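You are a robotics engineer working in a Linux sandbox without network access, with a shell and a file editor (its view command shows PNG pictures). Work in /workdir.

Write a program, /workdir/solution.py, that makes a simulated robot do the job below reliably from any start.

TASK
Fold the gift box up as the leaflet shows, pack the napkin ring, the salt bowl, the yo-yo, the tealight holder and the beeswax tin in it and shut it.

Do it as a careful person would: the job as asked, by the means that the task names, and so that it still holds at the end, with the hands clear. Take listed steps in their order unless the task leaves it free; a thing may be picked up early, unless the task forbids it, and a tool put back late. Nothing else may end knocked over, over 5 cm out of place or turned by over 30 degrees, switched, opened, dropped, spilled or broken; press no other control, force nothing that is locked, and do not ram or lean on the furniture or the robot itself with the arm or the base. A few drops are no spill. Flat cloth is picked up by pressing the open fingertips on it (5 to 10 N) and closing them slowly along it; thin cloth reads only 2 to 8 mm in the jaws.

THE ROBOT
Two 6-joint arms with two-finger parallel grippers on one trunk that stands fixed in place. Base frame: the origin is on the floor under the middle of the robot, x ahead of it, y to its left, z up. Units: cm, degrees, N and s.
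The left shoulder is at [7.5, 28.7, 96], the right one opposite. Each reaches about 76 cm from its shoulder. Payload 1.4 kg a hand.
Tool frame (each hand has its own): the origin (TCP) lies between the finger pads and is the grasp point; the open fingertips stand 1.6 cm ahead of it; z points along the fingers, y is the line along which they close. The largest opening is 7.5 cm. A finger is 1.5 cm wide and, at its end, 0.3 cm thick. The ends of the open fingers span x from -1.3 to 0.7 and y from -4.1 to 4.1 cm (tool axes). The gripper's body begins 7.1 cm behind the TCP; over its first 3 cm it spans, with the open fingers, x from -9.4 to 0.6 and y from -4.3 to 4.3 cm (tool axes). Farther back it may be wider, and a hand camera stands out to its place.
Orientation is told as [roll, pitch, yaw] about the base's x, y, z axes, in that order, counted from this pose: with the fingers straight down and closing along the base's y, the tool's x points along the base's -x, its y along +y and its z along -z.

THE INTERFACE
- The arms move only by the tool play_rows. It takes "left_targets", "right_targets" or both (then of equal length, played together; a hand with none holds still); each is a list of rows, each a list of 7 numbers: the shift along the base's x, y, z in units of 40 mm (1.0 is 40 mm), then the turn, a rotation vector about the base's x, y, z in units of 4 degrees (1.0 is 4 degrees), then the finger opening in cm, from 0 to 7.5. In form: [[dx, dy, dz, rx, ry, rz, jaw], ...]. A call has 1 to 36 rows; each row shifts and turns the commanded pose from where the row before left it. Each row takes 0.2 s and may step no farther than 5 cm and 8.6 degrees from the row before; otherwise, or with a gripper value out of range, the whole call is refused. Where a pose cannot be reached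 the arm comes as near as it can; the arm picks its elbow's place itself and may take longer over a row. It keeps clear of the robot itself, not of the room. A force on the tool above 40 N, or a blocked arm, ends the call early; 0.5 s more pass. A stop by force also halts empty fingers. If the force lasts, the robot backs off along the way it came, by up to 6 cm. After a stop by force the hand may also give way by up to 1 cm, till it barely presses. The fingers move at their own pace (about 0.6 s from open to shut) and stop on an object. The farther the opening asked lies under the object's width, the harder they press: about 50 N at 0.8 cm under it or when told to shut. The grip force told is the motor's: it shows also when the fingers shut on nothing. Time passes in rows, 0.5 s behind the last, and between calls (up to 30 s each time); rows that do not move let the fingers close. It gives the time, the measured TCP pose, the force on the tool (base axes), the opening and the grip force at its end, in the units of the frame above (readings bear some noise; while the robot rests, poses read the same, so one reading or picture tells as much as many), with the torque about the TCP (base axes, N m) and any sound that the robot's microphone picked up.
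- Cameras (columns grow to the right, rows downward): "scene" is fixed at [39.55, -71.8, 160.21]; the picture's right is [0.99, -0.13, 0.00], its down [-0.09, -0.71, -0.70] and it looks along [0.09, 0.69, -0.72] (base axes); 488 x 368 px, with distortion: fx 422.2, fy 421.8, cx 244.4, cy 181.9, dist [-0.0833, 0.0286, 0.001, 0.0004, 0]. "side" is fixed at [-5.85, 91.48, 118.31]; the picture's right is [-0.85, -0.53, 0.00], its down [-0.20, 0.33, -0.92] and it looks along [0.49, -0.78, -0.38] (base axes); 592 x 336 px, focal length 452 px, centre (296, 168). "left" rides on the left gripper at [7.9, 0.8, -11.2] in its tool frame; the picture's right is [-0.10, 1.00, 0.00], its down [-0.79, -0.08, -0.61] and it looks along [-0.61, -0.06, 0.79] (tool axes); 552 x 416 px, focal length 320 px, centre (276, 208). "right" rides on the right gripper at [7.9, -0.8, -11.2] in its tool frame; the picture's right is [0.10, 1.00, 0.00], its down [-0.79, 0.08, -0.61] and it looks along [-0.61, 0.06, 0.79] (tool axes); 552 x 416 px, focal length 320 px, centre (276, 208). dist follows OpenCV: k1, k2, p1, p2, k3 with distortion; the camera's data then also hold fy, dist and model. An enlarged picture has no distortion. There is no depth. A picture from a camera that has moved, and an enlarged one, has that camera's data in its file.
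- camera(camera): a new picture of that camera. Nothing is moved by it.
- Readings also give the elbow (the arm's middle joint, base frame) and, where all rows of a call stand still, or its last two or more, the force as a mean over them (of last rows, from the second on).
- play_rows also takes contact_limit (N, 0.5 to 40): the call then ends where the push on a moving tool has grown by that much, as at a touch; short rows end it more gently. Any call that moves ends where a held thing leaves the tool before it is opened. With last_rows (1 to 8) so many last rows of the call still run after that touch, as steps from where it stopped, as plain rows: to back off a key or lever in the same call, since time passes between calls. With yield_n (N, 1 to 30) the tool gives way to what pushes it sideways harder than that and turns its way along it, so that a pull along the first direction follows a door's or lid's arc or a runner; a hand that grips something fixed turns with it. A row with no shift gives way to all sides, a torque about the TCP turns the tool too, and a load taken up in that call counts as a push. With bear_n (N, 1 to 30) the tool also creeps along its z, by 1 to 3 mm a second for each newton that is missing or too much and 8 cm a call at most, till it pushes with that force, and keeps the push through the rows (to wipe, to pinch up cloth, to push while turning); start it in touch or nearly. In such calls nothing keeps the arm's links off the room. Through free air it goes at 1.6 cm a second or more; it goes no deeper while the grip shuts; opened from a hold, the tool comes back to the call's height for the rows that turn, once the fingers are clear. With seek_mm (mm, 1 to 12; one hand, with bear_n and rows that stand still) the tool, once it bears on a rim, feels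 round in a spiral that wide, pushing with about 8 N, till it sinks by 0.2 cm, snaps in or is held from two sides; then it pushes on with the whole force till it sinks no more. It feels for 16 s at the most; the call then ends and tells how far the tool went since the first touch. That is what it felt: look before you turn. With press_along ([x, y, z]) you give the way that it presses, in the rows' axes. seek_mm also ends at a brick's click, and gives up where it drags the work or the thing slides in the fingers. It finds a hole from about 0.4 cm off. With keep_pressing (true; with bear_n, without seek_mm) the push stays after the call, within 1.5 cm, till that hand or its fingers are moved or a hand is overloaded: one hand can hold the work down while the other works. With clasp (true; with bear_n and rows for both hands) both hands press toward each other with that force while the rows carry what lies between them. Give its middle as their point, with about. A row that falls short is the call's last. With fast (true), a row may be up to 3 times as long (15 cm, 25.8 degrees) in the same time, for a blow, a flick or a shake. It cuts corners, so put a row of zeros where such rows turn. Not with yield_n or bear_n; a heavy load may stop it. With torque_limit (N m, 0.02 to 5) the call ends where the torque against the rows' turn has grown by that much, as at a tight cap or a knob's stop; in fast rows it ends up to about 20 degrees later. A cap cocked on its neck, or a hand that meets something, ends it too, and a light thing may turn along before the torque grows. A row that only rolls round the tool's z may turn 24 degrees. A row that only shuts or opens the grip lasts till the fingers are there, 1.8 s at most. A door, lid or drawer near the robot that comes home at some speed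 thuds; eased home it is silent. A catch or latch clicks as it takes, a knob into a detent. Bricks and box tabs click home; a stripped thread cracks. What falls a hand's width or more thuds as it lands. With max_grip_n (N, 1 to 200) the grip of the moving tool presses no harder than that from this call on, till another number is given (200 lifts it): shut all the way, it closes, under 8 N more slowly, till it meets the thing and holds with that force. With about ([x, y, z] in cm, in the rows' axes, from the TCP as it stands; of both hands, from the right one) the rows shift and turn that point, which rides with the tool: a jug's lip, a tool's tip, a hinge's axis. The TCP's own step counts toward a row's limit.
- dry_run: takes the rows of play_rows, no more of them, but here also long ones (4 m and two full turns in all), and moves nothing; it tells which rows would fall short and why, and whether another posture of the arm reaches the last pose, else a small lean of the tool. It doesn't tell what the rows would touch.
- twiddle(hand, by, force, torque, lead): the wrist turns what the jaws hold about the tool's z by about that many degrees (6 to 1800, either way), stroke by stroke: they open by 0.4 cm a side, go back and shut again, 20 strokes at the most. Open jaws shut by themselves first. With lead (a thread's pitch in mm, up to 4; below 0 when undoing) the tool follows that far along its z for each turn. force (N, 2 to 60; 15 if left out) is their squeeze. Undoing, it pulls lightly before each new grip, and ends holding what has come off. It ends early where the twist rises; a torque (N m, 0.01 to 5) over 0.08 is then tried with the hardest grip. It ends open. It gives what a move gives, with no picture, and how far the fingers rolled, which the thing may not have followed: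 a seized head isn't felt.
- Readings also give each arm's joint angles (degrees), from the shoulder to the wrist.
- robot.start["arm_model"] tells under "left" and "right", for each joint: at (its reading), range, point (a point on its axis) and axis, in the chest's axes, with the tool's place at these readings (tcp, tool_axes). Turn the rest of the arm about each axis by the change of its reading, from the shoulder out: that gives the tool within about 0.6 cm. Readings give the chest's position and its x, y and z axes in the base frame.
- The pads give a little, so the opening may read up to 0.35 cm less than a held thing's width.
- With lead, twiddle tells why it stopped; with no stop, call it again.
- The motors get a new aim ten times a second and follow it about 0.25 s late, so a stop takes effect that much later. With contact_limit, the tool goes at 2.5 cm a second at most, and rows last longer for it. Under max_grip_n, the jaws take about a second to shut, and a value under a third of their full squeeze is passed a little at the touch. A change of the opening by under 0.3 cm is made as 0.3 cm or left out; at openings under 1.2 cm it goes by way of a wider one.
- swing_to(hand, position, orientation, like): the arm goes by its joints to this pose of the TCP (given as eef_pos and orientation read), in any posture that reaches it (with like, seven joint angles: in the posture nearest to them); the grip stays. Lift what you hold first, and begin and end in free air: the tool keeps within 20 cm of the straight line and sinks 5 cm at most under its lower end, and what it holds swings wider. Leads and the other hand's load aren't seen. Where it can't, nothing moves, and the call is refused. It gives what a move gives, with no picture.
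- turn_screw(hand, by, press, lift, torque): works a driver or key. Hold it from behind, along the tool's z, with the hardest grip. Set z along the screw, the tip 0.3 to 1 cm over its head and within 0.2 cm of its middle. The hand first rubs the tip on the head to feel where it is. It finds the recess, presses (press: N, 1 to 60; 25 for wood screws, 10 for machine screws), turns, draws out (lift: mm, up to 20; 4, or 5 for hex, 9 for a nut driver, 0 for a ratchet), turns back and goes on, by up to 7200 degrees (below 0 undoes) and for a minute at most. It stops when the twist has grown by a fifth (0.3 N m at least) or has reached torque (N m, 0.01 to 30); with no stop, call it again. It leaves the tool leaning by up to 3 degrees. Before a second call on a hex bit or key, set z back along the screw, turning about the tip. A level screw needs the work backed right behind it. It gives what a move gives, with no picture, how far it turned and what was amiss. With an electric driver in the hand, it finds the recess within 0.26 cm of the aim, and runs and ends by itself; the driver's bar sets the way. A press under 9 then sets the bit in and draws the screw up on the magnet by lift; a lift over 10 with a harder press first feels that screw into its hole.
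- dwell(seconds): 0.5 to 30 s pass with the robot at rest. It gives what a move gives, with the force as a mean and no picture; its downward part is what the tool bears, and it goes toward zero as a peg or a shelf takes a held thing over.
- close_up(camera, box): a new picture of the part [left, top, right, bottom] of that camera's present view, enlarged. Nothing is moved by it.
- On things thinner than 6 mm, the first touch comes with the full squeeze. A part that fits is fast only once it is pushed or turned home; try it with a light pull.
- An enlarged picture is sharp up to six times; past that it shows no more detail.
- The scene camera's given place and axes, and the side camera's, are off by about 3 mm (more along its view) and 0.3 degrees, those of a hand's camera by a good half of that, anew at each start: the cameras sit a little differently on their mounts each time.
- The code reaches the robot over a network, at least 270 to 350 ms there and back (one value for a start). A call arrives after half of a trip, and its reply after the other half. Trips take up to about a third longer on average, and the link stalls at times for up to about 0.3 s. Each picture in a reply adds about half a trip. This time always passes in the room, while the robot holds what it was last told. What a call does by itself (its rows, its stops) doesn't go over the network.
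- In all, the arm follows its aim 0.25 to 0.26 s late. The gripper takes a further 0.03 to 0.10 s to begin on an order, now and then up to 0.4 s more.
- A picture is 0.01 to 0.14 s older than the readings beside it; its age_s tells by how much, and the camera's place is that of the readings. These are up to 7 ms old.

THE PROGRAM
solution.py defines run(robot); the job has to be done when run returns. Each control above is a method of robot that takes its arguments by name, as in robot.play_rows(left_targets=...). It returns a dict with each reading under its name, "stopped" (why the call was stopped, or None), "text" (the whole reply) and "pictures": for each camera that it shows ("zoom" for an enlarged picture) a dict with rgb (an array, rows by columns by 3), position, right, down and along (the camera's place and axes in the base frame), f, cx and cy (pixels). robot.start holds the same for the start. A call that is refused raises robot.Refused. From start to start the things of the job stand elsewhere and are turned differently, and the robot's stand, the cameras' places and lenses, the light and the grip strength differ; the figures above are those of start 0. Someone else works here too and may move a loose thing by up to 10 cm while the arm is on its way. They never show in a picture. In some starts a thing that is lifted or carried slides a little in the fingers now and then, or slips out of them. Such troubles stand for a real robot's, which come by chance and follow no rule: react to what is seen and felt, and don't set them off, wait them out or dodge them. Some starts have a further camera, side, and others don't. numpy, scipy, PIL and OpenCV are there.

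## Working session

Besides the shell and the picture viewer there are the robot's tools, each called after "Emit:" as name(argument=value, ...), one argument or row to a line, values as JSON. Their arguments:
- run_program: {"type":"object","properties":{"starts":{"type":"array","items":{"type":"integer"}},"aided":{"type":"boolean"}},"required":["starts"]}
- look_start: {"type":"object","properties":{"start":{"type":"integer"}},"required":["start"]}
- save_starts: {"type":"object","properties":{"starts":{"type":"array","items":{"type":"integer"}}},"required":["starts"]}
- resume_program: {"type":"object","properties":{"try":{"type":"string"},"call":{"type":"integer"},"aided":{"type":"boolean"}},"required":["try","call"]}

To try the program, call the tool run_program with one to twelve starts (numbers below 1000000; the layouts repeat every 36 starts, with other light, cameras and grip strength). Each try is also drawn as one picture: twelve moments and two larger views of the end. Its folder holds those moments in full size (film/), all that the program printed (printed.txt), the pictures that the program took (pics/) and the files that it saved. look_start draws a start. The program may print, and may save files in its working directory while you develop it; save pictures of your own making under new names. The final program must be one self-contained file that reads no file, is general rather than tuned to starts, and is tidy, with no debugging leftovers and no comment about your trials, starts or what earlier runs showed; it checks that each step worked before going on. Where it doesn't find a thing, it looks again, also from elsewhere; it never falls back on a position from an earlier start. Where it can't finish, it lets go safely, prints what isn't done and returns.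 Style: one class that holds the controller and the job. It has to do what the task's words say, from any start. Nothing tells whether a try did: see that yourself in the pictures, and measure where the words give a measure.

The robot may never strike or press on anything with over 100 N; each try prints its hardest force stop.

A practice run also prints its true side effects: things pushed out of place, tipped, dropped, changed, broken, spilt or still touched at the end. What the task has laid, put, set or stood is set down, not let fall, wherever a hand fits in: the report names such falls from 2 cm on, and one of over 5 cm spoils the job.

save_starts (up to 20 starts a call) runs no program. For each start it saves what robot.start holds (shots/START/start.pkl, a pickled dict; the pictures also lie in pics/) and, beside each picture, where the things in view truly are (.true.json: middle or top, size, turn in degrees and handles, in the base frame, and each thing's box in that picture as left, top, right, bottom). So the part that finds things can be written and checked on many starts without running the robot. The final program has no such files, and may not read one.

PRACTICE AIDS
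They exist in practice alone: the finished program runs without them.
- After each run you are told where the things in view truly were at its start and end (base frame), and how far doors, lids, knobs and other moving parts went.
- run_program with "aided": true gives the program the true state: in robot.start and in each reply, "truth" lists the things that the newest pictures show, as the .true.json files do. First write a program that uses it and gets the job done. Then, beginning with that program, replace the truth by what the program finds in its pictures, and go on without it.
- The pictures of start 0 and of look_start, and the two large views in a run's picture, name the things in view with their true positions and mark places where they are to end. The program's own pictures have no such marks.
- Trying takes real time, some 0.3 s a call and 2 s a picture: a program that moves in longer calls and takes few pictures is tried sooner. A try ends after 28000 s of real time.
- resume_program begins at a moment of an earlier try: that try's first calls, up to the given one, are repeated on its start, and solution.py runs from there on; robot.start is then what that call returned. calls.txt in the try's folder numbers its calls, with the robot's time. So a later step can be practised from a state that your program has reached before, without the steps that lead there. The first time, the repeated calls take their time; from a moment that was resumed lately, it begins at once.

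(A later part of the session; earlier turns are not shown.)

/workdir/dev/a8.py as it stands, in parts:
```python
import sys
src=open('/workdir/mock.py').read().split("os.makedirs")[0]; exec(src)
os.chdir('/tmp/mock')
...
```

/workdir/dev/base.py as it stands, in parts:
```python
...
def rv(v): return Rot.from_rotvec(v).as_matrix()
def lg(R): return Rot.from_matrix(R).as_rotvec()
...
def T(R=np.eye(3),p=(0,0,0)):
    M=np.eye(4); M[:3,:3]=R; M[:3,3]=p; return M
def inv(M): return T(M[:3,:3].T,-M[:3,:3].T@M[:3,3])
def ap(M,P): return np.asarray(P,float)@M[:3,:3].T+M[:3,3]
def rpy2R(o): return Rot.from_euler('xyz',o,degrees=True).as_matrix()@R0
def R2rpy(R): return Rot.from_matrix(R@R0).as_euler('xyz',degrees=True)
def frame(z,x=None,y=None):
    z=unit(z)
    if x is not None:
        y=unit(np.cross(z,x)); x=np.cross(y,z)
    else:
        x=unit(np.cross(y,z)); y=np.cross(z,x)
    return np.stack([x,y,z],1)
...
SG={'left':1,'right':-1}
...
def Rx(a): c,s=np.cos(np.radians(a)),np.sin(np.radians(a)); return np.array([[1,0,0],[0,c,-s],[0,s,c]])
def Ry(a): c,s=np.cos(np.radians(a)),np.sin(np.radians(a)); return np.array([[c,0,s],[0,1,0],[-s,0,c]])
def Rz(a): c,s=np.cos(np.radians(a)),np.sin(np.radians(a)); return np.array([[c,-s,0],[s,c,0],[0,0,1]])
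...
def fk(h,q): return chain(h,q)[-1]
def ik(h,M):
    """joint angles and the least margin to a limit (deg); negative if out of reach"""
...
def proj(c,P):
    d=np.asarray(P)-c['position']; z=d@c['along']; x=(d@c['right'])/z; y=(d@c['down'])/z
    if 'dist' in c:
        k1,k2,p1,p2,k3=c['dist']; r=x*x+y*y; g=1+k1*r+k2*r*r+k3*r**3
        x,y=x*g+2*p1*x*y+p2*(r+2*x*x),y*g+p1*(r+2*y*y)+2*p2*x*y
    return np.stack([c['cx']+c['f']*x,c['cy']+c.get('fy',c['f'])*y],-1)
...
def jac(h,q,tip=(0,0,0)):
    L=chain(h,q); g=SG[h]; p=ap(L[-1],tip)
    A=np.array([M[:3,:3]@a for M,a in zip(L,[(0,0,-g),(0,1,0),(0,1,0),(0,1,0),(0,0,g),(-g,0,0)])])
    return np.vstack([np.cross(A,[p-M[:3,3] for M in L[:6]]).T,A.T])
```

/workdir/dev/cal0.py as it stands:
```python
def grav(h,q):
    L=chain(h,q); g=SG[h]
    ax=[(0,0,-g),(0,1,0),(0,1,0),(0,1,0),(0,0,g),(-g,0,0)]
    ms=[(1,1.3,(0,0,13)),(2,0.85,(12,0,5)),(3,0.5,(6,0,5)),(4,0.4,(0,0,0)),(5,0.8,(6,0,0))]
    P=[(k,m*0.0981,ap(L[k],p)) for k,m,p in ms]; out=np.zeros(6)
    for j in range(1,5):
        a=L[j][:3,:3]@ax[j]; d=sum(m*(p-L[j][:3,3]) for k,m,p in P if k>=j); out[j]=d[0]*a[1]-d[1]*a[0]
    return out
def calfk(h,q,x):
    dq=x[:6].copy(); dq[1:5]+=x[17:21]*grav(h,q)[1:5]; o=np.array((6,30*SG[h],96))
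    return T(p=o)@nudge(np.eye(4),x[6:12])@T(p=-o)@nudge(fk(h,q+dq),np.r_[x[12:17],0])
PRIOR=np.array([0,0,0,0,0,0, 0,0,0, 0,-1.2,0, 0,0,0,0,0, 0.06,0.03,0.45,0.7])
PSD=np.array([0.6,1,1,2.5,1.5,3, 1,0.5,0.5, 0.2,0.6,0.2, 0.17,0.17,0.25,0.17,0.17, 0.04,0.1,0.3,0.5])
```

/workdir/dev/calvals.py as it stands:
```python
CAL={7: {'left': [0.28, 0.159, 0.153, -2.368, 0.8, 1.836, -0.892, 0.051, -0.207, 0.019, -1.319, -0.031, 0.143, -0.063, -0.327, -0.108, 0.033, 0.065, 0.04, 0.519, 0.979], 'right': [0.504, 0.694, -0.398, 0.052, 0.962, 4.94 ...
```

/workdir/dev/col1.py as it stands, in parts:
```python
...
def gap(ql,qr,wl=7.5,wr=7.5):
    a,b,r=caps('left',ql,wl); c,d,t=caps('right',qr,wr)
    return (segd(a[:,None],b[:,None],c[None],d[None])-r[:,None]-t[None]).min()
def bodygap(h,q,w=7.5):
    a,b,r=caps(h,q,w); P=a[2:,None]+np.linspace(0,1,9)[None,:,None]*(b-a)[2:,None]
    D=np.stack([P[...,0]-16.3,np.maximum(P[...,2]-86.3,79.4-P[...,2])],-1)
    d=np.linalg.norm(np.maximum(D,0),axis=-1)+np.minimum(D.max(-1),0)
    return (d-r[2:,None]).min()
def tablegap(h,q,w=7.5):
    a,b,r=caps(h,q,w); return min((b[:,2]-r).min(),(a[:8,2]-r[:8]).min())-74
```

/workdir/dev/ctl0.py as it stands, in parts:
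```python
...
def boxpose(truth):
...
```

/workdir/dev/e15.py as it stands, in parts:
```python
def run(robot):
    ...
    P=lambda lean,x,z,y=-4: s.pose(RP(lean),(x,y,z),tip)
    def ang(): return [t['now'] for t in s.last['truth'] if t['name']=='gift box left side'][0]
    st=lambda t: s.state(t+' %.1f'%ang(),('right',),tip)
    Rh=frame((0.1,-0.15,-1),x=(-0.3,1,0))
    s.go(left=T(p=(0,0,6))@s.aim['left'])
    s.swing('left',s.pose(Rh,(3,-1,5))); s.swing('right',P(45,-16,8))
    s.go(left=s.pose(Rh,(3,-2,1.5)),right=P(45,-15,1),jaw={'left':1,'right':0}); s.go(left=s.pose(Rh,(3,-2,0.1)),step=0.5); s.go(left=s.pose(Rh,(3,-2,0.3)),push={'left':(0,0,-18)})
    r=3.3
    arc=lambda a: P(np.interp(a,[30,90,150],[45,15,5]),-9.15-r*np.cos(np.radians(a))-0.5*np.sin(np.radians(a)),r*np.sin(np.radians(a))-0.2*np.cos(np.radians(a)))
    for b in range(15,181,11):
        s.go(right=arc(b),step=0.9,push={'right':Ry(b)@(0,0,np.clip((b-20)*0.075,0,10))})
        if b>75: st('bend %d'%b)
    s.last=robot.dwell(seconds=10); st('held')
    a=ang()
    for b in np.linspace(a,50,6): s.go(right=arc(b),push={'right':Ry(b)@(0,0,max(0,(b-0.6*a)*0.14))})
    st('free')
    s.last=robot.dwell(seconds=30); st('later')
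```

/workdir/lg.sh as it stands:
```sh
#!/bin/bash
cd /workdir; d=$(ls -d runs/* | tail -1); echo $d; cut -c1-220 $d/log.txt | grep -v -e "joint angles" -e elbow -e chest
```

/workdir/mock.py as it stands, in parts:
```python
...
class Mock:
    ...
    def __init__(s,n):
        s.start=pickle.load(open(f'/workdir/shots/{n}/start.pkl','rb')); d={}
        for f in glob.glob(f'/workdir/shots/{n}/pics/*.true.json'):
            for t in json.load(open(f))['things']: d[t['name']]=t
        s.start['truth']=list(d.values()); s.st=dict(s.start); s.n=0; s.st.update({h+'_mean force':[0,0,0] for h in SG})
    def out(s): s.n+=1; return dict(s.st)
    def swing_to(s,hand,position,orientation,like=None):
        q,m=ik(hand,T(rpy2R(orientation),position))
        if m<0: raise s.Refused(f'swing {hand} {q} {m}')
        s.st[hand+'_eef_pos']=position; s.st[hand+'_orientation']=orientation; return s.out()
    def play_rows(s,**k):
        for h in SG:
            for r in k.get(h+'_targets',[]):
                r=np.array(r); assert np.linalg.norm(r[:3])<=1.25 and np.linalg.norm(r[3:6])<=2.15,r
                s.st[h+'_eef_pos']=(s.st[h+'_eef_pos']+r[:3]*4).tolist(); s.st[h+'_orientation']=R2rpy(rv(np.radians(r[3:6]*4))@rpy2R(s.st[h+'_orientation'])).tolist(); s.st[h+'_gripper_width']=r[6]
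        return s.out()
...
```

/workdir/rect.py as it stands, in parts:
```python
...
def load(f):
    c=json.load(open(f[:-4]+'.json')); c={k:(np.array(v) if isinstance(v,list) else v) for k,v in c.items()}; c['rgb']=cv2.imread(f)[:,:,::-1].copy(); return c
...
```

```bash
cd /workdir && cat > dev/ctl2.py <<'E'
HANDS=('left','right')
LOG=open('log.txt','w')
def say(*a): print(*a,file=LOG,flush=True)
SHORT={'left front ear':'LFE','right front ear':'RFE','left back ear':'LBE','right back ear':'RBE','left side':'LS','right side':'RS','front wall':'FW','wall top':'WT','inner wall':'IW','back wall':'BW','lid':'LID','left lid wing':'LW','right lid wing':'RW','lid flap':'FL'}
MOUNT={h:T(Rot.from_matrix([[-0.097*g,-0.787,-0.61],[0.995,-0.077*g,-0.06*g],[0,-0.612,0.791]]).as_matrix(),(7.95,0.8*g,-11.25)) for h,g in SG.items()}
KJ=np.array([80,80,80,10,10,10.])
LAG=np.array([.17,.36,.27,.21,.24,.24])
DOWN=(0,0,-1)
def sin(a): return np.sin(np.radians(a))
def cos(a): return np.cos(np.radians(a))
K=dict
class Ctl:
    """keys: p,R,push in frame s.F; tip=(x,side,z): tool point (x, side*w/2, z); w opening; sq squeeze under w; v cm/row; n least rows"""
    def __init__(s,robot,cal):
        s.r=robot; s.last=robot.start; s.cal={h:np.array(cal[h]) for h in HANDS}; s.ang={}; s.note()
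        s.jaw={h:float(np.clip(s.last[h+'_gripper_width'],0,7.5)) for h in HANDS}
        s.B=s.F=boxpose(robot.start['truth']); s.cams={}; s.qd={}; s.way={h:np.zeros(6) for h in HANDS}; s.cmd={}; s.key={}
        for h in HANDS: s.key[h]=K(w=s.jaw[h],sq=0,tip=np.array((0,0,1.65))); s.sync(h)
    def note(s):
        for t in s.last['truth']:
            if 'now' in t and t['name'][9:] in SHORT: s.ang[SHORT[t['name'][9:]]]=t['now']
    def sync(s,h): s.cmd[h]=s.read(h); s.key[h].update(M=s.true(h),push=np.zeros(3)); s.qd[h]=ik(h,s.cmd[h])[0]
    def read(s,h): return T(rpy2R(s.last[h+'_orientation']),s.last[h+'_eef_pos'])
    def true(s,h): return calfk(h,ik(h,s.read(h))[0],s.cal[h])
    def w(s,h): return s.last[h+'_gripper_width']
    def toq(s,h,W):
        M=W
        for i in range(3):
            E=calfk(h,ik(h,M)[0],s.cal[h]); M=T(W[:3,:3]@E[:3,:3].T@M[:3,:3],M[:3,3]+W[:3,3]-E[:3,3])
        return ik(h,M)
    def point(s,k,tip=None): return np.array(k['tip'] if tip is None else tip)*(1,k['w']/2,1)
    def resolve(s,a,k):
        b={**a,**{n:k[n] for n in ('w','sq','tip') if n in k}}; Fr=s.F[:3,:3]
        R=Fr@k['R'] if 'R' in k else a['M'][:3,:3]
        p=ap(s.F,k['p']) if 'p' in k else ap(a['M'],s.point(a,b['tip']))+Fr@k.get('by',(0,0,0))
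        b['M']=T(R,p-R@s.point(b))
        if 'push' in k: b['push']=Fr@k['push']
        return b
    def swing(s,h,**k):
        w=k.get('w',s.key[h]['w']); b=s.resolve(s.key[h],k); q,m=s.toq(h,b['M']); M=fk(h,q)
        if m<0: say('LIMIT swing',h,q,m); raise RuntimeError('limit')
        s.last=s.r.swing_to(hand=h,position=M[:3,3].tolist(),orientation=R2rpy(M[:3,:3]).tolist(),like=np.insert(q,2,0).tolist()); s.cmd[h]=M; s.key[h]=b; s.qd[h]=q; s.note()
    def go(s,left=None,right=None,hold=0,**kw):
        P={h:(w if isinstance(w,list) else [w]) for h,w in (('left',left),('right',right)) if w is not None}
        rows={h:[] for h in P}; low=np.full(4,99.)
        for j in range(max(map(len,P.values()))):
            Kk={h:P[h][j] if j<len(P[h]) else {} for h in P}; A=dict(s.key); Bk={h:s.resolve(A[h],Kk[h]) for h in P}
            n=int(np.ceil(max(max(np.linalg.norm(Bk[h]['M'][:3,3]-A[h]['M'][:3,3])/Kk[h].get('v',2),np.degrees(np.linalg.norm(lg(Bk[h]['M'][:3,:3]@A[h]['M'][:3,:3].T)))/Kk[h].get('deg',6),Kk[h].get('n',1),np.linalg.norm(Bk[h]['push']-A[h]['push'])/3) for h in P)-1e-6))
            for t in np.arange(1,n+1)/n:
                for h in P:
                    a,b=A[h],Bk[h]; mix=lambda x,y: x+t*(y-x); ta,tb=s.point(a,b['tip']),s.point(b); tip=mix(ta,tb)
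                    R=rv(lg(b['M'][:3,:3]@a['M'][:3,:3].T)*t)@a['M'][:3,:3]
                    q,m=s.toq(h,T(R,mix(ap(a['M'],ta),ap(b['M'],tb))-R@tip)); w=mix(a['w'],b['w']); tg=tablegap(h,q,w)
                    q=q+np.degrees(jac(h,q,tip)[:3].T@mix(a['push'],b['push'])/100/KJ); m=min(m,ik(h,fk(h,q))[1])
                    if m<0: say('LIMIT',h,j,q,m); raise RuntimeError('limit')
                    s.way[h]=np.clip(s.way[h]+(q-s.qd[h])/0.08,-1,1); s.qd[h]=q; M=fk(h,q+LAG*s.way[h])
                    d=np.round(M[:3,3]-s.cmd[h][:3,3],2); r=np.degrees(lg(M[:3,:3]@s.cmd[h][:3,:3].T)); r=np.round(r*min(1,8.4/(np.linalg.norm(r)+1e-9)),1)
                    jaw=float(np.clip(w-b['sq'],0,7.5))
                    if abs(jaw-s.jaw[h])>=0.299 or jaw in (0,7.5): s.jaw[h]=jaw
                    rows[h].append([*(d/4),*(r/4),s.jaw[h]]); s.cmd[h]=T(rv(np.radians(r))@s.cmd[h][:3,:3],s.cmd[h][:3,3]+d)
                    low[:3]=np.minimum(low[:3],(m,bodygap(h,q,w),tg))
                low[3]=min(low[3],gap(s.qd['left'],s.qd['right'],s.jaw['left'],s.jaw['right']))
            s.key.update(Bk)
        if (low<(2,1,0.3,1.5)).any(): say('   TIGHT joint/body/table/arms',low.round(1))
        for h in P: rows[h]+=[[0]*6+[s.jaw[h]]]*hold
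        for i in range(0,len(rows[h]),36):
            s.last=s.r.play_rows(**{h+'_targets':np.array(rows[h][i:i+36]).tolist() for h in P},**kw); s.note()
            for k in s.last:
                if 'sound' in k or 'heard' in k or 'short' in k: say('   ',k,s.last[k])
            if s.last['stopped']:
                say('STOPPED',s.last['stopped'])
                for h in P: s.sync(h)
                return False
        return True
    def state(s,tag='',*hs):
        tr=s.last['truth']; b=[t for t in tr if t['name']=='gift box'][0]; Fi=inv(s.F); B=inv(s.B)@boxpose(tr); out=[]
        for h in hs:
            M=Fi@s.true(h); k=s.key[h]
            out.append(f"{h[0]}{ap(M,s.point({**k,'w':s.w(h)})).round(1)} dR{(Fi[:3,:3]@np.degrees(lg(s.true(h)[:3,:3]@k['M'][:3,:3].T))).round().astype(int)} w{s.w(h)} g{s.last[h+'_gripper_force']:.0f} F{(Fi[:3,:3]@s.last[h+'_contact_force']).round().astype(int)}")
        say(tag,'box%.1f,%.1f,%.0f'%(*B[:2,3],np.degrees(lg(B[:3,:3])[2])),*(['tilt',b['tilt']] if b['tilt'] else []),' '.join('%s=%.0f'%(SHORT[t['name'][9:]],t['now']) for t in tr if abs(t.get('now',0))>=1.5),*out)
    def pic(s,h):
        r=s.r.camera(camera=h); s.last={**s.last,'truth':r['truth']}; s.note(); s.cams[h]=r['pictures'][h]; return r['pictures'][h]
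    def zoom(s,cam,p,r):
        c=s.r.start['pictures'].get(cam) or s.cams.get(cam) or s.pic(cam); p=ap(s.F,p)
        if cam in HANDS: C=s.true(cam)@MOUNT[cam]; c={**c,'position':C[:3,3],'right':C[:3,0],'down':C[:3,1],'along':C[:3,2]}
        u,v=proj(c,p); z=(p-c['position'])@c['along']; h,w=c['rgb'].shape[:2]; a=c['f']*r/z; b=a*w/h
        return s.r.close_up(camera=cam, box=[int(max(0,u-b)),int(max(0,v-a)),int(min(w,u+b)),int(min(h,v+a))])
    def find(s): s.B=s.F=boxpose(s.last['truth'])
E
cat > mk.sh <<'E'
#!/bin/bash
cd /workdir; cat dev/base.py dev/cal0.py dev/calvals.py <(sed -n '/^def boxpose/,$p' dev/ctl0.py) dev/col1.py dev/ctl2.py "$@" > solution.py
cat >> solution.py <<'F'
_run=run
def run(robot):
    pickle.dump({k:v for k,v in robot.start.items() if k!='pictures'},open('first.pkl','wb')); _run(robot)
F
E
python3 - <<'E'
import re
s=open('/workdir/mock.py').read()
s=s.replace("s.start['truth']=list(d.values()); s.st","s.start['truth']=list(d.values())\n        if len(sys.argv)>2: s.start.update(pickle.load(open(glob.glob('/workdir/runs/%03d_*/first.pkl'%int(sys.argv[2]))[0],'rb')))\n        s.st")
s+="os.system('grep -B1 -e TIGHT log.txt | cut -c1-70 | tail -20')\n"
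open('/workdir/mock.py','w').write(s)
E
cat > dev/f1.py <<'E'
def run(robot):
    s=Ctl(robot,CAL[7]); h='left'; go=lambda *k,**kw: s.go(**{h:list(k)},**kw)
    R=lambda roll,pitch=-30: Ry(roll)@Rx(pitch)@frame(DOWN,y=(1,0,0))
    s.F=s.B@T(p=(-9.15,0,0)); tip=(0.6,1,1.7)
    go(K(by=(0,0,3)),K(R=R(0),p=(2.6,0,2),tip=tip,w=7.5),K(p=(2.6,0,0.1),v=0.4),K(p=(2.6,0,0.3),push=(0,0,-8))); s.state('down',h)
    go(K(w=6.9,sq=3),hold=2,max_grip_n=6); go(K(push=(0,0,-16)),max_grip_n=10); s.state('closed',h)
    for r in (10,20,30,40):
        go(K(R=R(r),w=s.w(h),deg=3)); s.state('roll%d'%r,h)
    for w in np.arange(s.w(h),1,-1):
        go(K(w=w,sq=0,n=3),max_grip_n=30); s.state('close',h)
    s.zoom('scene',(0,0,2),10)
    for r in (50,58):
        go(K(R=R(r,-38),deg=3)); s.state('roll%d'%r,h)
    for t in (5,20): s.last=robot.dwell(seconds=t); s.state('held',h)
    go(K(w=7.5,n=12),K(R=R(10)),K(push=(0,0,0))); s.state('open',h)
    go(K(by=(0,0,7))); s.state('free',h)
E
./mk.sh dev/f1.py; python3 mock.py 7
```

```text
LIMIT left 0 [48.37 27.07 64.19 88.66 89.79 48.07] -0.6596289643803601
    go(K(by=(0,0,3)),K(R=R(0),p=(2.6,0,2),tip=tip,w=7.5),K(p=(2.6,0,0.1),v=0.4),K(p=(2.6,0,0.3),push=(0,0,-8))); s.state('down',h)
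    ~~^^^^^^^^^^^^^^^^^^^^^^^^^^^^^^^^^^^^^^^^^^^^^^^^^^^^^^^^^^^^^^^^^^^^^^^^^^^^^^^^^^^^^^^^^^^^^^^^^^^^^^^^^
  File "/workdir/solution.py", line 197, in <lambda>
    s=Ctl(robot,CAL[7]); h='left'; go=lambda *k,**kw: s.go(**{h:list(k)},**kw)
                                                      ~~~~^^^^^^^^^^^^^^^^^^^^
  File "/workdir/solution.py", line 162, in go
    if m<0: say('LIMIT',h,j,q,m); raise RuntimeError('limit')
                                  ^^^^^^^^^^^^^^^^^^^^^^^^^^^
RuntimeError: limit
```

Emit:
resume_program(
  try="030_start7",
  call=132,
  aided=true,
)

```text
start 7: the program ran to its end; ended at 320 s after 19 calls; force stops 0; side effects: none; picture: runs/036_start7/film.png
truly, at the start (base frame, cm): gift box middle [42.7, 7.7, 74.1], turned 23.0 degrees; napkin ring middle [27.1, -15.5, 75.2], turned 51.0 degrees; gift box inside top [42.7, 7.9, 74.3], turned 23.0 degrees; salt bowl middle [35.4, -21.7, 75.2], turned -157.0 degrees; yo-yo middle [56.1, -23.1, 75.2], turned 11.0 degrees; tealight holder middle [25.9, -23.5, 75.2], turned -94.0 degrees; beeswax tin middle [42.2, -41.3, 75.0], turned 75.0 degrees; gift box left side middle [32.1, 3.1, 74.1], turned to 0.0 degrees (shut 90.0, open 0.0); gift box left front ear middle [37.0, -8.1, 74.1], turned to -0.0 degrees (shut 90.0, open 0.0); gift box left back ear middle [27.3, 14.2, 74.1], turned to 0.0 degrees (shut 90.0, open 0.0); gift box front wall middle [47.6, -3.4, 74.1], turned to -0.0 degrees (shut 90.0, open 0.0); gift box back wall middle [37.9, 18.8, 74.1], turned to -0.0 degrees (shut 90.0, open 0.0); gift box wall top middle [48.7, -6.0, 74.1], turned to -0.0 degrees (shut 90.0, open 0.0); gift box inner wall middle [49.8, -8.5, 74.1], turned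 to 0.0 degrees (shut 90.0, open 0.0); gift box left lid wing middle [23.5, 25.6, 74.1], turned to 0.0 degrees (shut 90.0, open 0.0); gift box right side middle [53.4, 12.3, 74.1], turned to 0.0 degrees (shut 90.0, open 0.0)
truly, at the end (base frame, cm): gift box middle [47.7, 10.2, 74.2], turned 24.0 degrees; napkin ring middle [27.1, -15.5, 75.2], turned 51.0 degrees; gift box inside top [47.7, 10.3, 74.3], turned 24.0 degrees; salt bowl middle [35.4, -21.7, 75.2], turned -157.0 degrees; yo-yo middle [56.1, -23.1, 75.2], turned 11.0 degrees; tealight holder middle [25.9, -23.5, 75.2], turned -94.0 degrees; beeswax tin middle [42.2, -41.3, 75.0], turned 75.0 degrees; gift box left side middle [39.2, 6.4, 76.6], turned to 85.1 degrees (shut 90.0, open 0.0); gift box left front ear middle [43.8, -5.0, 76.6], turned to -7.1 degrees (shut 90.0, open 0.0); gift box left back ear middle [34.0, 17.3, 76.6], turned to -7.1 degrees (shut 90.0, open 0.0); gift box front wall middle [52.7, -0.9, 74.2], turned to 0.0 degrees (shut 90.0, open 0.0); gift box back wall middle [42.8, 21.3, 74.2], turned to 0.0 degrees (shut 90.0, open 0.0); gift box wall top middle [53.8, -3.5, 74.2], turned to -0.0 degrees (shut 90.0, open 0.0); gift box inner wall middle [54.9, -6.0, 74.2], turned to -0.0 degrees (shut 90.0, open 0.0); gift box right side middle [58.4, 14.9, 74.2], turned to 0.0 degrees (shut 90.0, open 0.0); gift box left lid wing middle [28.3, 27.9, 74.2], turned to 0.0 degrees (shut 90.0, open 0.0)
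truly, parts that move: gift box left side turns from 90 (shut) to 0 (open) degrees: 0 at the start, 0 to 142.6 on the way, 85.1 at the end; gift box left front ear turns from 90 (shut) to 0 (open) degrees: -0 at the start, -18.5 to -0 on the way, -7.1 at the end; gift box left back ear turns from 90 (shut) to 0 (open) degrees: 0 at the start, -18.4 to 0 on the way, -7.1 at the end; gift box front wall turns from 90 (shut) to 0 (open) degrees: -0 at the start, -0 to 0.1 on the way, 0 at the end; gift box back wall turns from 90 (shut) to 0 (open) degrees: -0 at the start, -0 to -0 on the way, 0 at the end; gift box wall top turns from 90 (shut) to 0 (open) degrees: -0 at the start, -0 to -0 on the way, -0 at the end; gift box inner wall turns from 90 (shut) to 0 (open) degrees: 0 at the start, 0 to 0 on the way, -0 at the end; gift box left lid wing turns from 90 (shut) to 0 (open) degrees: 0 at the start, 0 to 0 on the way, 0 at the end
```

```bash
cd /workdir && ./lg.sh
```

```text
runs/036_start7
down box0.0,0.0,0 LS=27 l[2.5 0.3 0.2] dR[0 0 0] w7.45 g0 F[0 0 8]
closed box0.3,0.1,-1 LS=30 l[1.  0.7 0.1] dR[1 1 0] w5.24 g7 F[ 0  0 14]
roll10 box0.4,0.1,-1 LS=43 l[0.9 0.5 0.2] dR[1 2 0] w4.62 g7 F[-3 -2 15]
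roll20 box0.5,0.1,-1 LS=53 l[0.7 0.6 0.2] dR[ 1  3 -1] w4.13 g10 F[-5  0 14]
roll30 box0.5,0.1,-1 LS=63 l[0.8 0.4 0.2] dR[ 1  3 -1] w4.1 g9 F[-5  2 17]
roll40 box0.5,0.1,-1 LS=73 l[0.9 0.5 0.2] dR[ 2  2 -1] w4.05 g6 F[-5  1 14]
close box0.5,0.1,-1 LS=73 l[0.9 0.5 0.2] dR[ 2  2 -1] w4.05 g6 F[-4  1 16]
close box0.6,0.1,-1 LS=81 l[0.9 0.5 0.9] dR[ 2  3 -1] w3.21 g9 F[-3  1 18]
close box0.6,0.1,-1 LS=110 l[2.1 0.2 1.1] dR[0 2 0] w2.08 g5 F[-1  4 18]
close box0.6,0.1,-1 LS=134 l[2.4 0.4 0.2] dR[1 0 0] w1.0 g3 F[-2  0 12]
roll50 box0.6,0.1,-1 LS=138 LBE=-6 LFE=-6 l[2.3 0.4 0.1] dR[ 2 -1 -1] w0.97 g1 F[-3  2 15]
roll58 box0.6,0.1,-1 LS=142 LBE=-16 LFE=-16 l[2.3 0.3 0.1] dR[ 1 -2 -1] w0.97 g1 F[-3  1 17]
held box0.6,0.1,-1 LS=142 LBE=-18 LFE=-18 l[2.3 0.3 0.1] dR[ 1 -2 -1] w0.95 g0 F[-3  1 17]
held box0.6,0.1,-0 LS=143 LBE=-18 LFE=-18 l[2.3 0.3 0.1] dR[ 1 -2 -1] w0.92 g0 F[-3  1 16]
open box0.6,0.1,-0 LS=85 LFE=-7 LBE=-7 l[ 2.3 -0.2  0.5] dR[0 1 0] w7.48 g0 F[-1  0 -1]
free box0.6,0.1,-0 LS=85 LFE=-7 LBE=-7 l[ 2.7 -0.1  7.6] dR[0 0 0] w7.48 g0 F[-1  1 -1]
```

```bash
cd /workdir
cat > dev/lib2.py <<'E'
def margin(s,h,keys):
    a=s.key[h]; m=99
    for k in keys:
        a=s.resolve(a,k); q,j=ik(h,a['M']); m=min(m,j/4,bodygap(h,q,a['w']),tablegap(h,q,a['w'])*2)
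        if m<-2: break
    return m
def park(s,h):
    s.F=np.eye(4); g=SG[h]; s.swing(h,R=Rz(35*g)@frame((0.4,0,-1),x=(-1,0,0)),p=(33,52*g,98),tip=(0,0,1.65))
HINGE={'LS':(0,(-9.15,0),4.88),'RS':(180,(9.15,0),4.88),'IW':(90,(0,-14.9),4.93),'LW':(0,(-8.7,25),4.09),'RW':(180,(8.7,25),4.09),'FL':(-90,(0,32.9),4.07)}
E
cat > dev/f2.py <<'E'
def fold(s,n,pitches,N=16,G=12,deg=8,top=52):
    s.find(); a,p,L=HINGE[n]; H=s.B@T(Rz(a),(*p,0)); s.F=H; opts=[]
    RR=lambda fl,roll,pitch: Ry(roll)@Rx(pitch)@frame(DOWN,y=(fl,0,0))
    for h in HANDS:
        for fl in (1,-1):
            for p0 in pitches:
                for p1 in (-35,-20,0,20,35):
                    if abs(p1-p0)<=35: opts.append((min(3,margin(s,h,[K(R=RR(fl,r,pp),p=(2,0,0.3),tip=(0,fl,1.65),w=w) for r,pp,w in ((-4,p0,7.5),(42,(p0+p1)/2,5),(top,p1,1))]))-0.01*abs(p1-p0),h,fl,p0,p1))
    m,h,fl,p0,p1=max(opts); say(n,round(m,1),h,fl,p0,p1,N,G,deg)
    if m<0.3: return
    park(s,HANDS[h=='left']); s.F=H; go=lambda *k,**kw: s.go(**{h:list(k)},**kw); R=lambda r,p=p0: RR(fl,r,p)
    tip=(-0.6*np.sign(p0)*fl,fl,1.7 if h=='left' else 1.55); d=min(2.6,7-L)
    s.swing(h,R=R(-3),p=(d,0,9),tip=tip,w=s.jaw[h])
    for k in range(3):
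        s.find(); s.F=s.B@T(Rz(a),(*p,0))
        go(K(R=R(-3),p=(d,0,1.5),w=7.5,sq=0),K(p=(d,0,0.1),v=0.4),K(R=R(-4),p=(d,0,0.3),push=(0,0,-6)),K(w=d+L,sq=0.6,n=2),hold=2,max_grip_n=6); s.state(' bit',h)
        w=s.w(h)
        go(K(w=w,push=(2,0,-N),sq=1.5),K(R=R(42,(p0+p1)/2),w=w-0.9,deg=deg),max_grip_n=G); s.state(' roll',h)
        if s.w(h)>w-2.25 and s.ang.get(n,99)>30: break
        go(K(push=(0,0,0),sq=0),K(by=(0,0,1.5)))
    else: return
    go(K(w=s.w(h),sq=0),K(w=1,R=R(top,p1),n=10),hold=10,max_grip_n=30); s.state(' close',h)
    go(K(w=7.5,n=12),K(R=R(15)),K(push=(0,0,0)),K(by=(0,0,8))); s.state(' free',h)
def run(robot):
    s=Ctl(robot,CAL[7])
    fold(s,'LS',(0,)); fold(s,'RS',(-30,-20,20,30)); fold(s,'LW',(-20,20),top=58); fold(s,'RW',(0,),top=58); fold(s,'FL',(0,),top=58)
E
./mk.sh dev/lib2.py dev/f2.py; python3 mock.py 7; grep -v "^ " /tmp/mock/log.txt
```

```text
mock ok 55 calls
LS 2.8 left 1 0 -20 16 12 8
RS 3.0 left -1 20 20 16 12 8
LW 0.9 left 1 20 0 16 12 8
RW 2.2 left -1 0 0 16 12 8
FL 3.0 left -1 0 0 16 12 8
```

Emit:
run_program(
  starts=[7],
  aided=true,
)

```text
start 7: the program ran to its end; ended at 154 s after 51 calls; force stops 0; side effects: none; picture: runs/037_start7/film.png
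truly, at the start (base frame, cm): gift box middle [42.7, 7.7, 74.1], turned 23.0 degrees; napkin ring middle [27.1, -15.5, 75.2], turned 51.0 degrees; gift box inside top [42.7, 7.9, 74.3], turned 23.0 degrees; salt bowl middle [35.4, -21.7, 75.2], turned -157.0 degrees; yo-yo middle [56.1, -23.1, 75.2], turned 11.0 degrees; tealight holder middle [25.9, -23.5, 75.2], turned -94.0 degrees; beeswax tin middle [42.2, -41.3, 75.0], turned 75.0 degrees; gift box left side middle [32.1, 3.1, 74.1], turned to 0.0 degrees (shut 90.0, open 0.0); gift box left front ear middle [37.0, -8.1, 74.1], turned to -0.0 degrees (shut 90.0, open 0.0); gift box left back ear middle [27.3, 14.2, 74.1], turned to 0.0 degrees (shut 90.0, open 0.0); gift box front wall middle [47.6, -3.4, 74.1], turned to -0.0 degrees (shut 90.0, open 0.0); gift box back wall middle [37.9, 18.8, 74.1], turned to -0.0 degrees (shut 90.0, open 0.0); gift box wall top middle [48.7, -6.0, 74.1], turned to -0.0 degrees (shut 90.0, open 0.0); gift box inner wall middle [49.8, -8.5, 74.1], turned to 0.0 degrees (shut 90.0, open 0.0); gift box left lid wing middle [23.5, 25.6, 74.1], turned to 0.0 degrees (shut 90.0, open 0.0); gift box right side middle [53.4, 12.3, 74.1], turned to 0.0 degrees (shut 90.0, open 0.0)
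truly, at the end (base frame, cm): gift box middle [43.4, 6.4, 74.2], turned 24.0 degrees; napkin ring middle [27.1, -15.5, 75.2], turned 51.0 degrees; gift box inside top [43.3, 6.6, 74.3], turned 24.0 degrees; salt bowl middle [35.4, -21.7, 75.2], turned -157.0 degrees; yo-yo middle [56.1, -23.1, 75.2], turned 11.0 degrees; tealight holder middle [25.9, -23.5, 75.2], turned -94.0 degrees; beeswax tin middle [42.2, -41.3, 75.0], turned 75.0 degrees; gift box lid flap middle [29.2, 37.9, 75.3], turned to 33.6 degrees (shut 90.0, open 0.0); gift box lid middle [33.7, 28.1, 74.1], turned to 0.0 degrees (shut 90.0, open 0.0); gift box right lid wing middle [43.2, 32.7, 74.2], turned to 0.3 degrees (shut 90.0, open 0.0); gift box left lid wing middle [23.8, 24.0, 74.3], turned to 3.5 degrees (shut 90.0, open 0.0); gift box back wall middle [38.4, 17.5, 74.2], turned to -0.0 degrees (shut 90.0, open 0.0); gift box left back ear middle [28.2, 12.8, 75.4], turned to 0.0 degrees (shut 90.0, open 0.0); gift box right back ear middle [49.0, 22.2, 74.2], turned to 0.0 degrees (shut 90.0, open 0.0); gift box left side middle [33.1, 1.8, 75.4], turned to 29.5 degrees (shut 90.0, open 0.0); gift box right side middle [54.0, 11.2, 74.2], turned to 0.1 degrees (shut 90.0, open 0.0)
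truly, parts that move: gift box left side turns from 90 (shut) to 0 (open) degrees: 0 at the start, 0 to 63.2 on the way, 29.5 at the end; gift box left front ear turns from 90 (shut) to 0 (open) degrees: -0 at the start, -0 to -0 on the way, 0 at the end; gift box left back ear turns from 90 (shut) to 0 (open) degrees: 0 at the start, 0 to 0 on the way, 0 at the end; gift box front wall turns from 90 (shut) to 0 (open) degrees: -0 at the start, -0 to 0.1 on the way, 0.1 at the end; gift box back wall turns from 90 (shut) to 0 (open) degrees: -0 at the start, -0.1 to 0.1 on the way, -0 at the end; gift box wall top turns from 90 (shut) to 0 (open) degrees: -0 at the start, -0 to -0 on the way, -0 at the end; gift box inner wall turns from 90 (shut) to 0 (open) degrees: 0 at the start, 0 to 0 on the way, -0 at the end; gift box left lid wing turns from 90 (shut) to 0 (open) degrees: 0 at the start, 0 to 3.5 on the way, 3.5 at the end
```

```bash
cd /workdir && ./lg.sh
```

```text
runs/037_start7
LS 2.8 left 1 0 -20 16 12 8
 bit box-0.1,-0.0,-0  l[1.5 0.1 0.3] dR[0 1 0] w6.59 g1 F[-1  1  8]
 roll box-0.1,-0.0,-0 LS=11 l[1.8 0.  0.3] dR[0 0 0] w4.29 g0 F[ 1 -2 16]
 bit box-0.0,-0.0,0 LS=11 l[1.6 0.1 0.3] dR[0 1 0] w6.59 g0 F[-1  1  7]
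 roll box0.5,0.0,0 LS=63 l[1.5 0.1 0.3] dR[1 0 0] w4.75 g2 F[-5  1 15]
 close box1.0,0.1,1 LS=31 l[1.5 0.1 0.2] dR[1 1 0] w0.84 g0 F[-3  0 16]
 free box1.0,0.1,1 LS=30 l[1.8 0.1 8.2] dR[0 1 0] w7.51 g0 F[ 0  1 -1]
RS 3.0 left -1 20 20 16 12 8
 bit box0.0,0.0,0 LS=30 l[ 1.3 -0.2  0.2] dR[-1  2  0] w6.56 g0 F[2 0 5]
 roll box-0.2,0.1,-0 LS=30 l[ 1.8 -0.5  0. ] dR[-1 -1  0] w4.16 g0 F[-4  0 11]
 bit box0.0,0.0,0 LS=30 l[ 1.8 -0.1  0.3] dR[-1  1  0] w6.8 g0 F[ 0 -1  7]
 roll box-0.1,0.0,0 LS=30 l[ 2.  -0.3 -0. ] dR[ 0 -1  0] w4.51 g0 F[-4  1 12]
 bit box0.0,0.0,0 LS=30 l[ 1.5 -0.   0.2] dR[0 1 0] w6.56 g0 F[ 3 -2  6]
 roll box-0.1,0.0,0 LS=30 l[ 1.8 -0.2 -0. ] dR[ 0 -1  0] w4.32 g0 F[-4  0 13]
LW 0.8 left 1 20 0 16 12 8
 bit box-0.0,-0.0,0 LS=30 l[2.1 0.1 0.3] dR[1 1 0] w6.4 g5 F[-4  1  8]
 roll box-0.1,-0.0,0 LS=30 l[2.3 0.  0.2] dR[-1 -1  0] w4.16 g0 F[-4  1 16]
 bit box-0.0,-0.0,-0 LS=30 l[1.9 0.2 0.3] dR[0 1 0] w6.05 g5 F[-1 -3  6]
 roll box-0.0,-0.0,0 LW=2 LS=30 l[2.1 0.1 0.2] dR[ 0 -1  0] w3.67 g0 F[-3  1 13]
 bit box-0.1,0.0,0 LW=2 LS=30 l[2.3 0.  0.3] dR[0 1 0] w6.53 g4 F[-2  0  7]
 roll box-0.1,0.0,0 LW=4 LS=30 l[ 2.4 -0.   0.2] dR[-1 -1  0] w4.02 g0 F[-2  1 15]
RW 2.3 left -1 0 0 16 12 8
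 bit box0.0,0.0,0 LW=4 LS=30 l[1.8 0.3 0.3] dR[0 2 0] w6.21 g1 F[-2  0  6]
 roll box-0.0,-0.0,-0 LW=4 LS=30 l[2.5 0.1 0.1] dR[ 1 -2  0] w3.75 g0 F[-5  0 10]
 bit box0.0,0.0,0 LW=4 LS=30 l[1.7 0.2 0.3] dR[0 2 0] w6.18 g0 F[0 0 5]
 roll box-0.1,-0.1,-0 LW=4 LS=30 l[2.4 0.  0.1] dR[ 0 -1  0] w3.67 g0 F[-5 -1 10]
 bit box0.0,0.0,-0 LW=4 LS=30 l[1.7 0.3 0.4] dR[0 2 0] w5.94 g0 F[-2  0  5]
 roll box-0.1,-0.1,-0 LW=4 LS=30 l[2.5 0.  0.1] dR[ 1 -1  0] w3.67 g0 F[-5 -1 12]
FL 2.5 left -1 0 0 16 12 8
 bit box0.0,0.3,-0 LW=4 LS=30 l[ 1.9 -0.1  0.3] dR[0 2 0] w6.1 g2 F[-1  1 10]
 roll box0.0,0.2,-0 FL=11 LW=4 LS=30 l[2.2 0.1 0.2] dR[ 0 -1  0] w3.7 g0 F[-4  0 12]
 bit box-0.0,0.2,-0 FL=11 LW=4 LS=30 l[ 1.8 -0.1  0.4] dR[0 1 0] w6.02 g1 F[1 2 8]
 roll box0.0,-0.3,-0 FL=69 LW=4 LS=30 l[1.9 0.  0.2] dR[0 1 0] w4.24 g2 F[-5 -2 13]
 close box0.0,-1.4,0 FL=35 LW=4 LS=30 l[2.  0.1 0. ] dR[0 0 0] w0.89 g0 F[-6 -1 15]
 free box-0.0,-1.5,-0 FL=34 LW=4 LS=30 l[2.3 0.1 8.3] dR[0 1 0] w7.48 g0 F[0 0 0]
```

```bash
cd /workdir && python3 - <<'E'
s=open('dev/f2.py').read()
i=s.index("    for k in range(3):"); j=s.index("def run")
s=s[:i]+'''    def ang():
        return s.ang.get(n,0)
    for k in range(5):
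        if n not in ('LS',): s.pic(h)
        s.find(); s.F=s.B@T(Rz(a),(*p,0)); a0=ang(); d=min(3,7.1-L*cos(a0)); r0=-4 if a0<6 else 0; tr=[]
        go(K(R=R(r0*.7),p=(d,0,1.5),w=7.5,sq=0),K(p=(d,0,0.1),v=0.4),K(R=R(r0),p=(d,0,0.3),push=(0,0,-N)),K(push=(2,0,-N),w=d+L*cos(a0)-0.3,sq=3,n=2),hold=3,max_grip_n=G); s.state(' bit',h)
        for r in ((0,5,10,15,20,25,33,42) if a0<6 else (14,28,42)):
            w=s.w(h); go(K(R=R(r,p0+(p1-p0)*r/84),w=w,deg=deg)); tr.append('%d:%.0f/%.1f/%d'%(r,ang(),s.w(h),s.last[h+'_gripper_force']))
            if s.w(h)<w-1.2 and a0<20: break
        say('   ',*tr)
        if a0>20: break
        go(K(w=s.w(h),sq=0),K(R=R(0),w=7.5),K(push=(0,0,0)),K(by=(0,0,1.5)))
    else: return
    go(K(w=s.w(h),sq=0),K(w=1,n=10),K(R=R(top,p1),deg=3),hold=10,max_grip_n=30); s.state(' close',h)
    go(K(w=7.5,n=12),K(R=R(15)),K(push=(0,0,0)),K(by=(0,0,8))); s.state(' free',h)
'''+s[j:]
open('dev/f2.py','w').write(s.replace('N=16,G=12,deg=8','N=18,G=12,deg=4'))
E
./mk.sh dev/lib2.py dev/f2.py; python3 mock.py 7
```

```text
mock ok 105 calls
```

Emit:
run_program(
  starts=[7],
  aided=true,
)

```text
start 7: the program ran to its end; ended at 233 s after 106 calls; force stops 1, the hardest at 40 N; side effects: none; picture: runs/038_start7/film.png
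truly, at the start (base frame, cm): gift box middle [42.7, 7.7, 74.1], turned 23.0 degrees; napkin ring middle [27.1, -15.5, 75.2], turned 51.0 degrees; gift box inside top [42.7, 7.9, 74.3], turned 23.0 degrees; salt bowl middle [35.4, -21.7, 75.2], turned -157.0 degrees; yo-yo middle [56.1, -23.1, 75.2], turned 11.0 degrees; tealight holder middle [25.9, -23.5, 75.2], turned -94.0 degrees; beeswax tin middle [42.2, -41.3, 75.0], turned 75.0 degrees; gift box left side middle [32.1, 3.1, 74.1], turned to 0.0 degrees (shut 90.0, open 0.0); gift box left front ear middle [37.0, -8.1, 74.1], turned to -0.0 degrees (shut 90.0, open 0.0); gift box left back ear middle [27.3, 14.2, 74.1], turned to 0.0 degrees (shut 90.0, open 0.0); gift box front wall middle [47.6, -3.4, 74.1], turned to -0.0 degrees (shut 90.0, open 0.0); gift box back wall middle [37.9, 18.8, 74.1], turned to -0.0 degrees (shut 90.0, open 0.0); gift box wall top middle [48.7, -6.0, 74.1], turned to -0.0 degrees (shut 90.0, open 0.0); gift box inner wall middle [49.8, -8.5, 74.1], turned to 0.0 degrees (shut 90.0, open 0.0); gift box left lid wing middle [23.5, 25.6, 74.1], turned to 0.0 degrees (shut 90.0, open 0.0); gift box right side middle [53.4, 12.3, 74.1], turned to 0.0 degrees (shut 90.0, open 0.0)
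truly, at the end (base frame, cm): gift box middle [44.6, 7.0, 74.2], turned 37.0 degrees; napkin ring middle [27.1, -15.5, 75.2], turned 51.0 degrees; gift box inside top [44.5, 7.1, 74.3], turned 37.0 degrees; salt bowl middle [35.4, -21.7, 75.2], turned -157.0 degrees; yo-yo middle [56.1, -23.1, 75.2], turned 11.0 degrees; tealight holder middle [25.9, -23.5, 75.2], turned -94.0 degrees; beeswax tin middle [42.2, -41.3, 75.0], turned 75.0 degrees; gift box right lid wing middle [38.2, 32.2, 75.6], turned to 50.7 degrees (shut 90.0, open 0.0); gift box lid middle [30.4, 26.0, 74.1], turned to 0.0 degrees (shut 90.0, open 0.0); gift box right back ear middle [46.7, 23.6, 74.2], turned to 0.1 degrees (shut 90.0, open 0.0); gift box lid flap middle [23.7, 34.9, 74.2], turned to 0.1 degrees (shut 90.0, open 0.0); gift box back wall middle [37.4, 16.7, 74.2], turned to -0.1 degrees (shut 90.0, open 0.0); gift box left lid wing middle [21.7, 19.9, 74.2], turned to 0.2 degrees (shut 90.0, open 0.0); gift box left back ear middle [29.0, 10.4, 76.2], turned to 0.0 degrees (shut 90.0, open 0.0); gift box right side middle [53.9, 13.9, 74.2], turned to 0.1 degrees (shut 90.0, open 0.0); gift box left side middle [36.2, 0.7, 76.2], turned to 57.4 degrees (shut 90.0, open 0.0)
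truly, parts that move: gift box left side turns from 90 (shut) to 0 (open) degrees: 0 at the start, 0 to 99.4 on the way, 57.4 at the end; gift box left front ear turns from 90 (shut) to 0 (open) degrees: -0 at the start, -0 to -0 on the way, 0 at the end; gift box left back ear turns from 90 (shut) to 0 (open) degrees: 0 at the start, 0 to 0 on the way, 0 at the end; gift box front wall turns from 90 (shut) to 0 (open) degrees: -0 at the start, -0 to 0.3 on the way, 0 at the end; gift box back wall turns from 90 (shut) to 0 (open) degrees: -0 at the start, -0.1 to 0.1 on the way, -0.1 at the end; gift box wall top turns from 90 (shut) to 0 (open) degrees: -0 at the start, -0 to -0 on the way, -0 at the end; gift box inner wall turns from 90 (shut) to 0 (open) degrees: 0 at the start, 0 to 0 on the way, -0 at the end; gift box left lid wing turns from 90 (shut) to 0 (open) degrees: 0 at the start, 0 to 10.8 on the way, 0.2 at the end
```

```bash
cd /workdir && ./lg.sh
```

```text
runs/038_start7
LS 2.8 left 1 0 -20 18 12 4
 bit box-0.2,-0.0,-0  l[1.8 0.1 0.2] dR[0 2 0] w6.91 g9 F[-4  2 19]
    0:4/6.9/8 5:10/6.8/15 10:17/6.8/11 15:24/6.7/8 20:31/6.5/7 25:13/4.0/0
 bit box-0.0,-0.0,-0 LS=13 l[2.1 0.  0.2] dR[1 0 0] w6.91 g16 F[-5  2 18]
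    14:34/6.6/8 28:50/5.5/4 42:55/4.5/11
 bit box-0.0,-0.1,-0 LS=23 l[2.3 0.1 0.2] dR[0 0 0] w6.89 g9 F[-4 -1 19]
    14:45/6.3/7 28:55/4.2/6 42:71/4.0/10
STOPPED stopped in row 9 (left hand): the force on the tool passed its limit at 40 N (the readings are from after the stop); the commanded pose is now the measured one
 close box1.4,0.5,3 LS=99 l[1.9 0.1 1.2] dR[0 0 0] w2.38 g3 F[-2 -1  4]
 free box2.4,0.6,4 LS=58 l[ 2.5 -0.3  8.5] dR[ 0 -3 -3] w7.51 g0 F[-1  1 -1]
RS 3.0 left -1 20 20 18 12 4
 bit box0.2,-0.0,0 LS=58 l[ 1.9 -0.3  0. ] dR[-1  2 -1] w6.64 g10 F[-1 -1 16]
    0:4/6.6/8 5:11/6.5/10 10:0/4.9/0
 bit box0.2,-0.0,0 LS=58 l[ 2.1 -0.2  0. ] dR[-1  2 -1] w6.78 g9 F[-1  1 16]
    0:4/6.8/8 5:10/6.6/10 10:0/4.0/0
 bit box0.1,-0.0,0 LS=58 l[ 2.2 -0.3  0. ] dR[-2  2 -1] w6.83 g8 F[-2 -1 15]
    0:3/6.8/7 5:10/6.7/11 10:0/5.5/0
 bit box0.1,-0.0,0 LS=58 l[ 2.2 -0.3  0. ] dR[-1  2 -1] w6.86 g12 F[-2  0 17]
    0:3/6.9/11 5:9/6.8/9 10:0/4.3/0
 bit box0.1,0.0,-0 LS=58 l[ 2.1 -0.2  0. ] dR[-1  2 -1] w6.75 g8 F[ 0  0 16]
    0:4/6.6/12 5:9/6.5/10 10:0/4.6/0
LW 1.4 left 1 -20 -20 18 12 4
   TIGHT joint/body/table/arms [15.4 -1.4  6.3 44.7]
 bit box0.0,0.0,0 LS=58 l[2.7 0.2 0.3] dR[0 2 1] w7.42 g0 F[ 2  2 21]
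    0:3/6.8/10 5:11/6.8/7 10:0/4.7/0
   TIGHT joint/body/table/arms [14.7 -1.4  6.3 44.9]
 bit box0.0,0.0,0 LS=58 l[ 1.9 -0.3  0.3] dR[-1  2  0] w7.45 g0 F[ 0  2 10]
   TIGHT joint/body/table/arms [19.1  0.8  6.6 46.3]
    0:0/4.6/1
   TIGHT joint/body/table/arms [19.   0.7  6.6 45.5]
   TIGHT joint/body/table/arms [13.7 -1.8  6.3 44.3]
 bit box0.0,0.0,0 LS=58 l[ 1.6 -1.1  0.3] dR[-3  3 -1] w7.51 g0 F[ 0 -1  6]
   TIGHT joint/body/table/arms [17.8  0.3  6.6 46.2]
    0:0/5.8/0
   TIGHT joint/body/table/arms [17.8  0.3  6.6 44.8]
   TIGHT joint/body/table/arms [12.5 -2.5  6.3 43.9]
 bit box0.0,0.0,0 LS=58 l[ 0.8 -1.5  0.3] dR[-4  4 -1] w7.51 g0 F[1 1 1]
   TIGHT joint/body/table/arms [16.5 -0.3  6.6 45.8]
    0:0/5.8/0
   TIGHT joint/body/table/arms [16.5 -0.3  6.6 44.3]
   TIGHT joint/body/table/arms [11.9 -2.9  6.3 43.6]
 bit box0.0,0.0,0 LS=58 l[ 0.2 -1.9  0.4] dR[-5  6 -1] w7.51 g0 F[-1 -1  1]
   TIGHT joint/body/table/arms [15.8 -0.8  6.6 45.4]
    0:0/6.0/0
   TIGHT joint/body/table/arms [15.8 -0.8  6.6 43.9]
RW 3.0 left -1 0 0 18 12 4
 bit box0.1,0.0,0 LS=58 l[2.3 0.1 0.3] dR[0 1 1] w6.32 g12 F[-3  1 17]
    0:6/6.3/11 5:14/6.2/8 10:1/4.4/0
 bit box0.1,0.0,-0 LS=58 l[2.4 0.2 0.2] dR[0 1 0] w6.45 g12 F[ 0  0 18]
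    0:7/6.4/9 5:15/6.4/7 10:23/6.3/13 15:30/6.2/7 20:10/3.7/0
 bit box0.1,-0.0,0 RW=12 LS=58 l[ 3.  -0.2  0.3] dR[0 0 0] w6.75 g7 F[-3  0 17]
    14:35/6.5/9 28:52/5.4/0 42:45/3.6/12
 bit box0.0,0.0,0 RW=22 LS=58 l[3.1 0.  0.3] dR[0 0 0] w6.72 g7 F[-3  0 18]
    14:45/5.9/2 28:44/3.7/10 42:59/3.6/8
 close box-1.1,-0.4,2 RW=97 LS=57 l[2.7 0.  1.8] dR[-1  5  1] w1.59 g28 F[ 7 -1 30]
 free box-1.3,-0.6,2 RW=51 LS=57 l[ 3.  -0.1  8.5] dR[0 0 0] w7.51 g0 F[0 0 0]
FL -0.0 left -1 0 0 18 12 4
```

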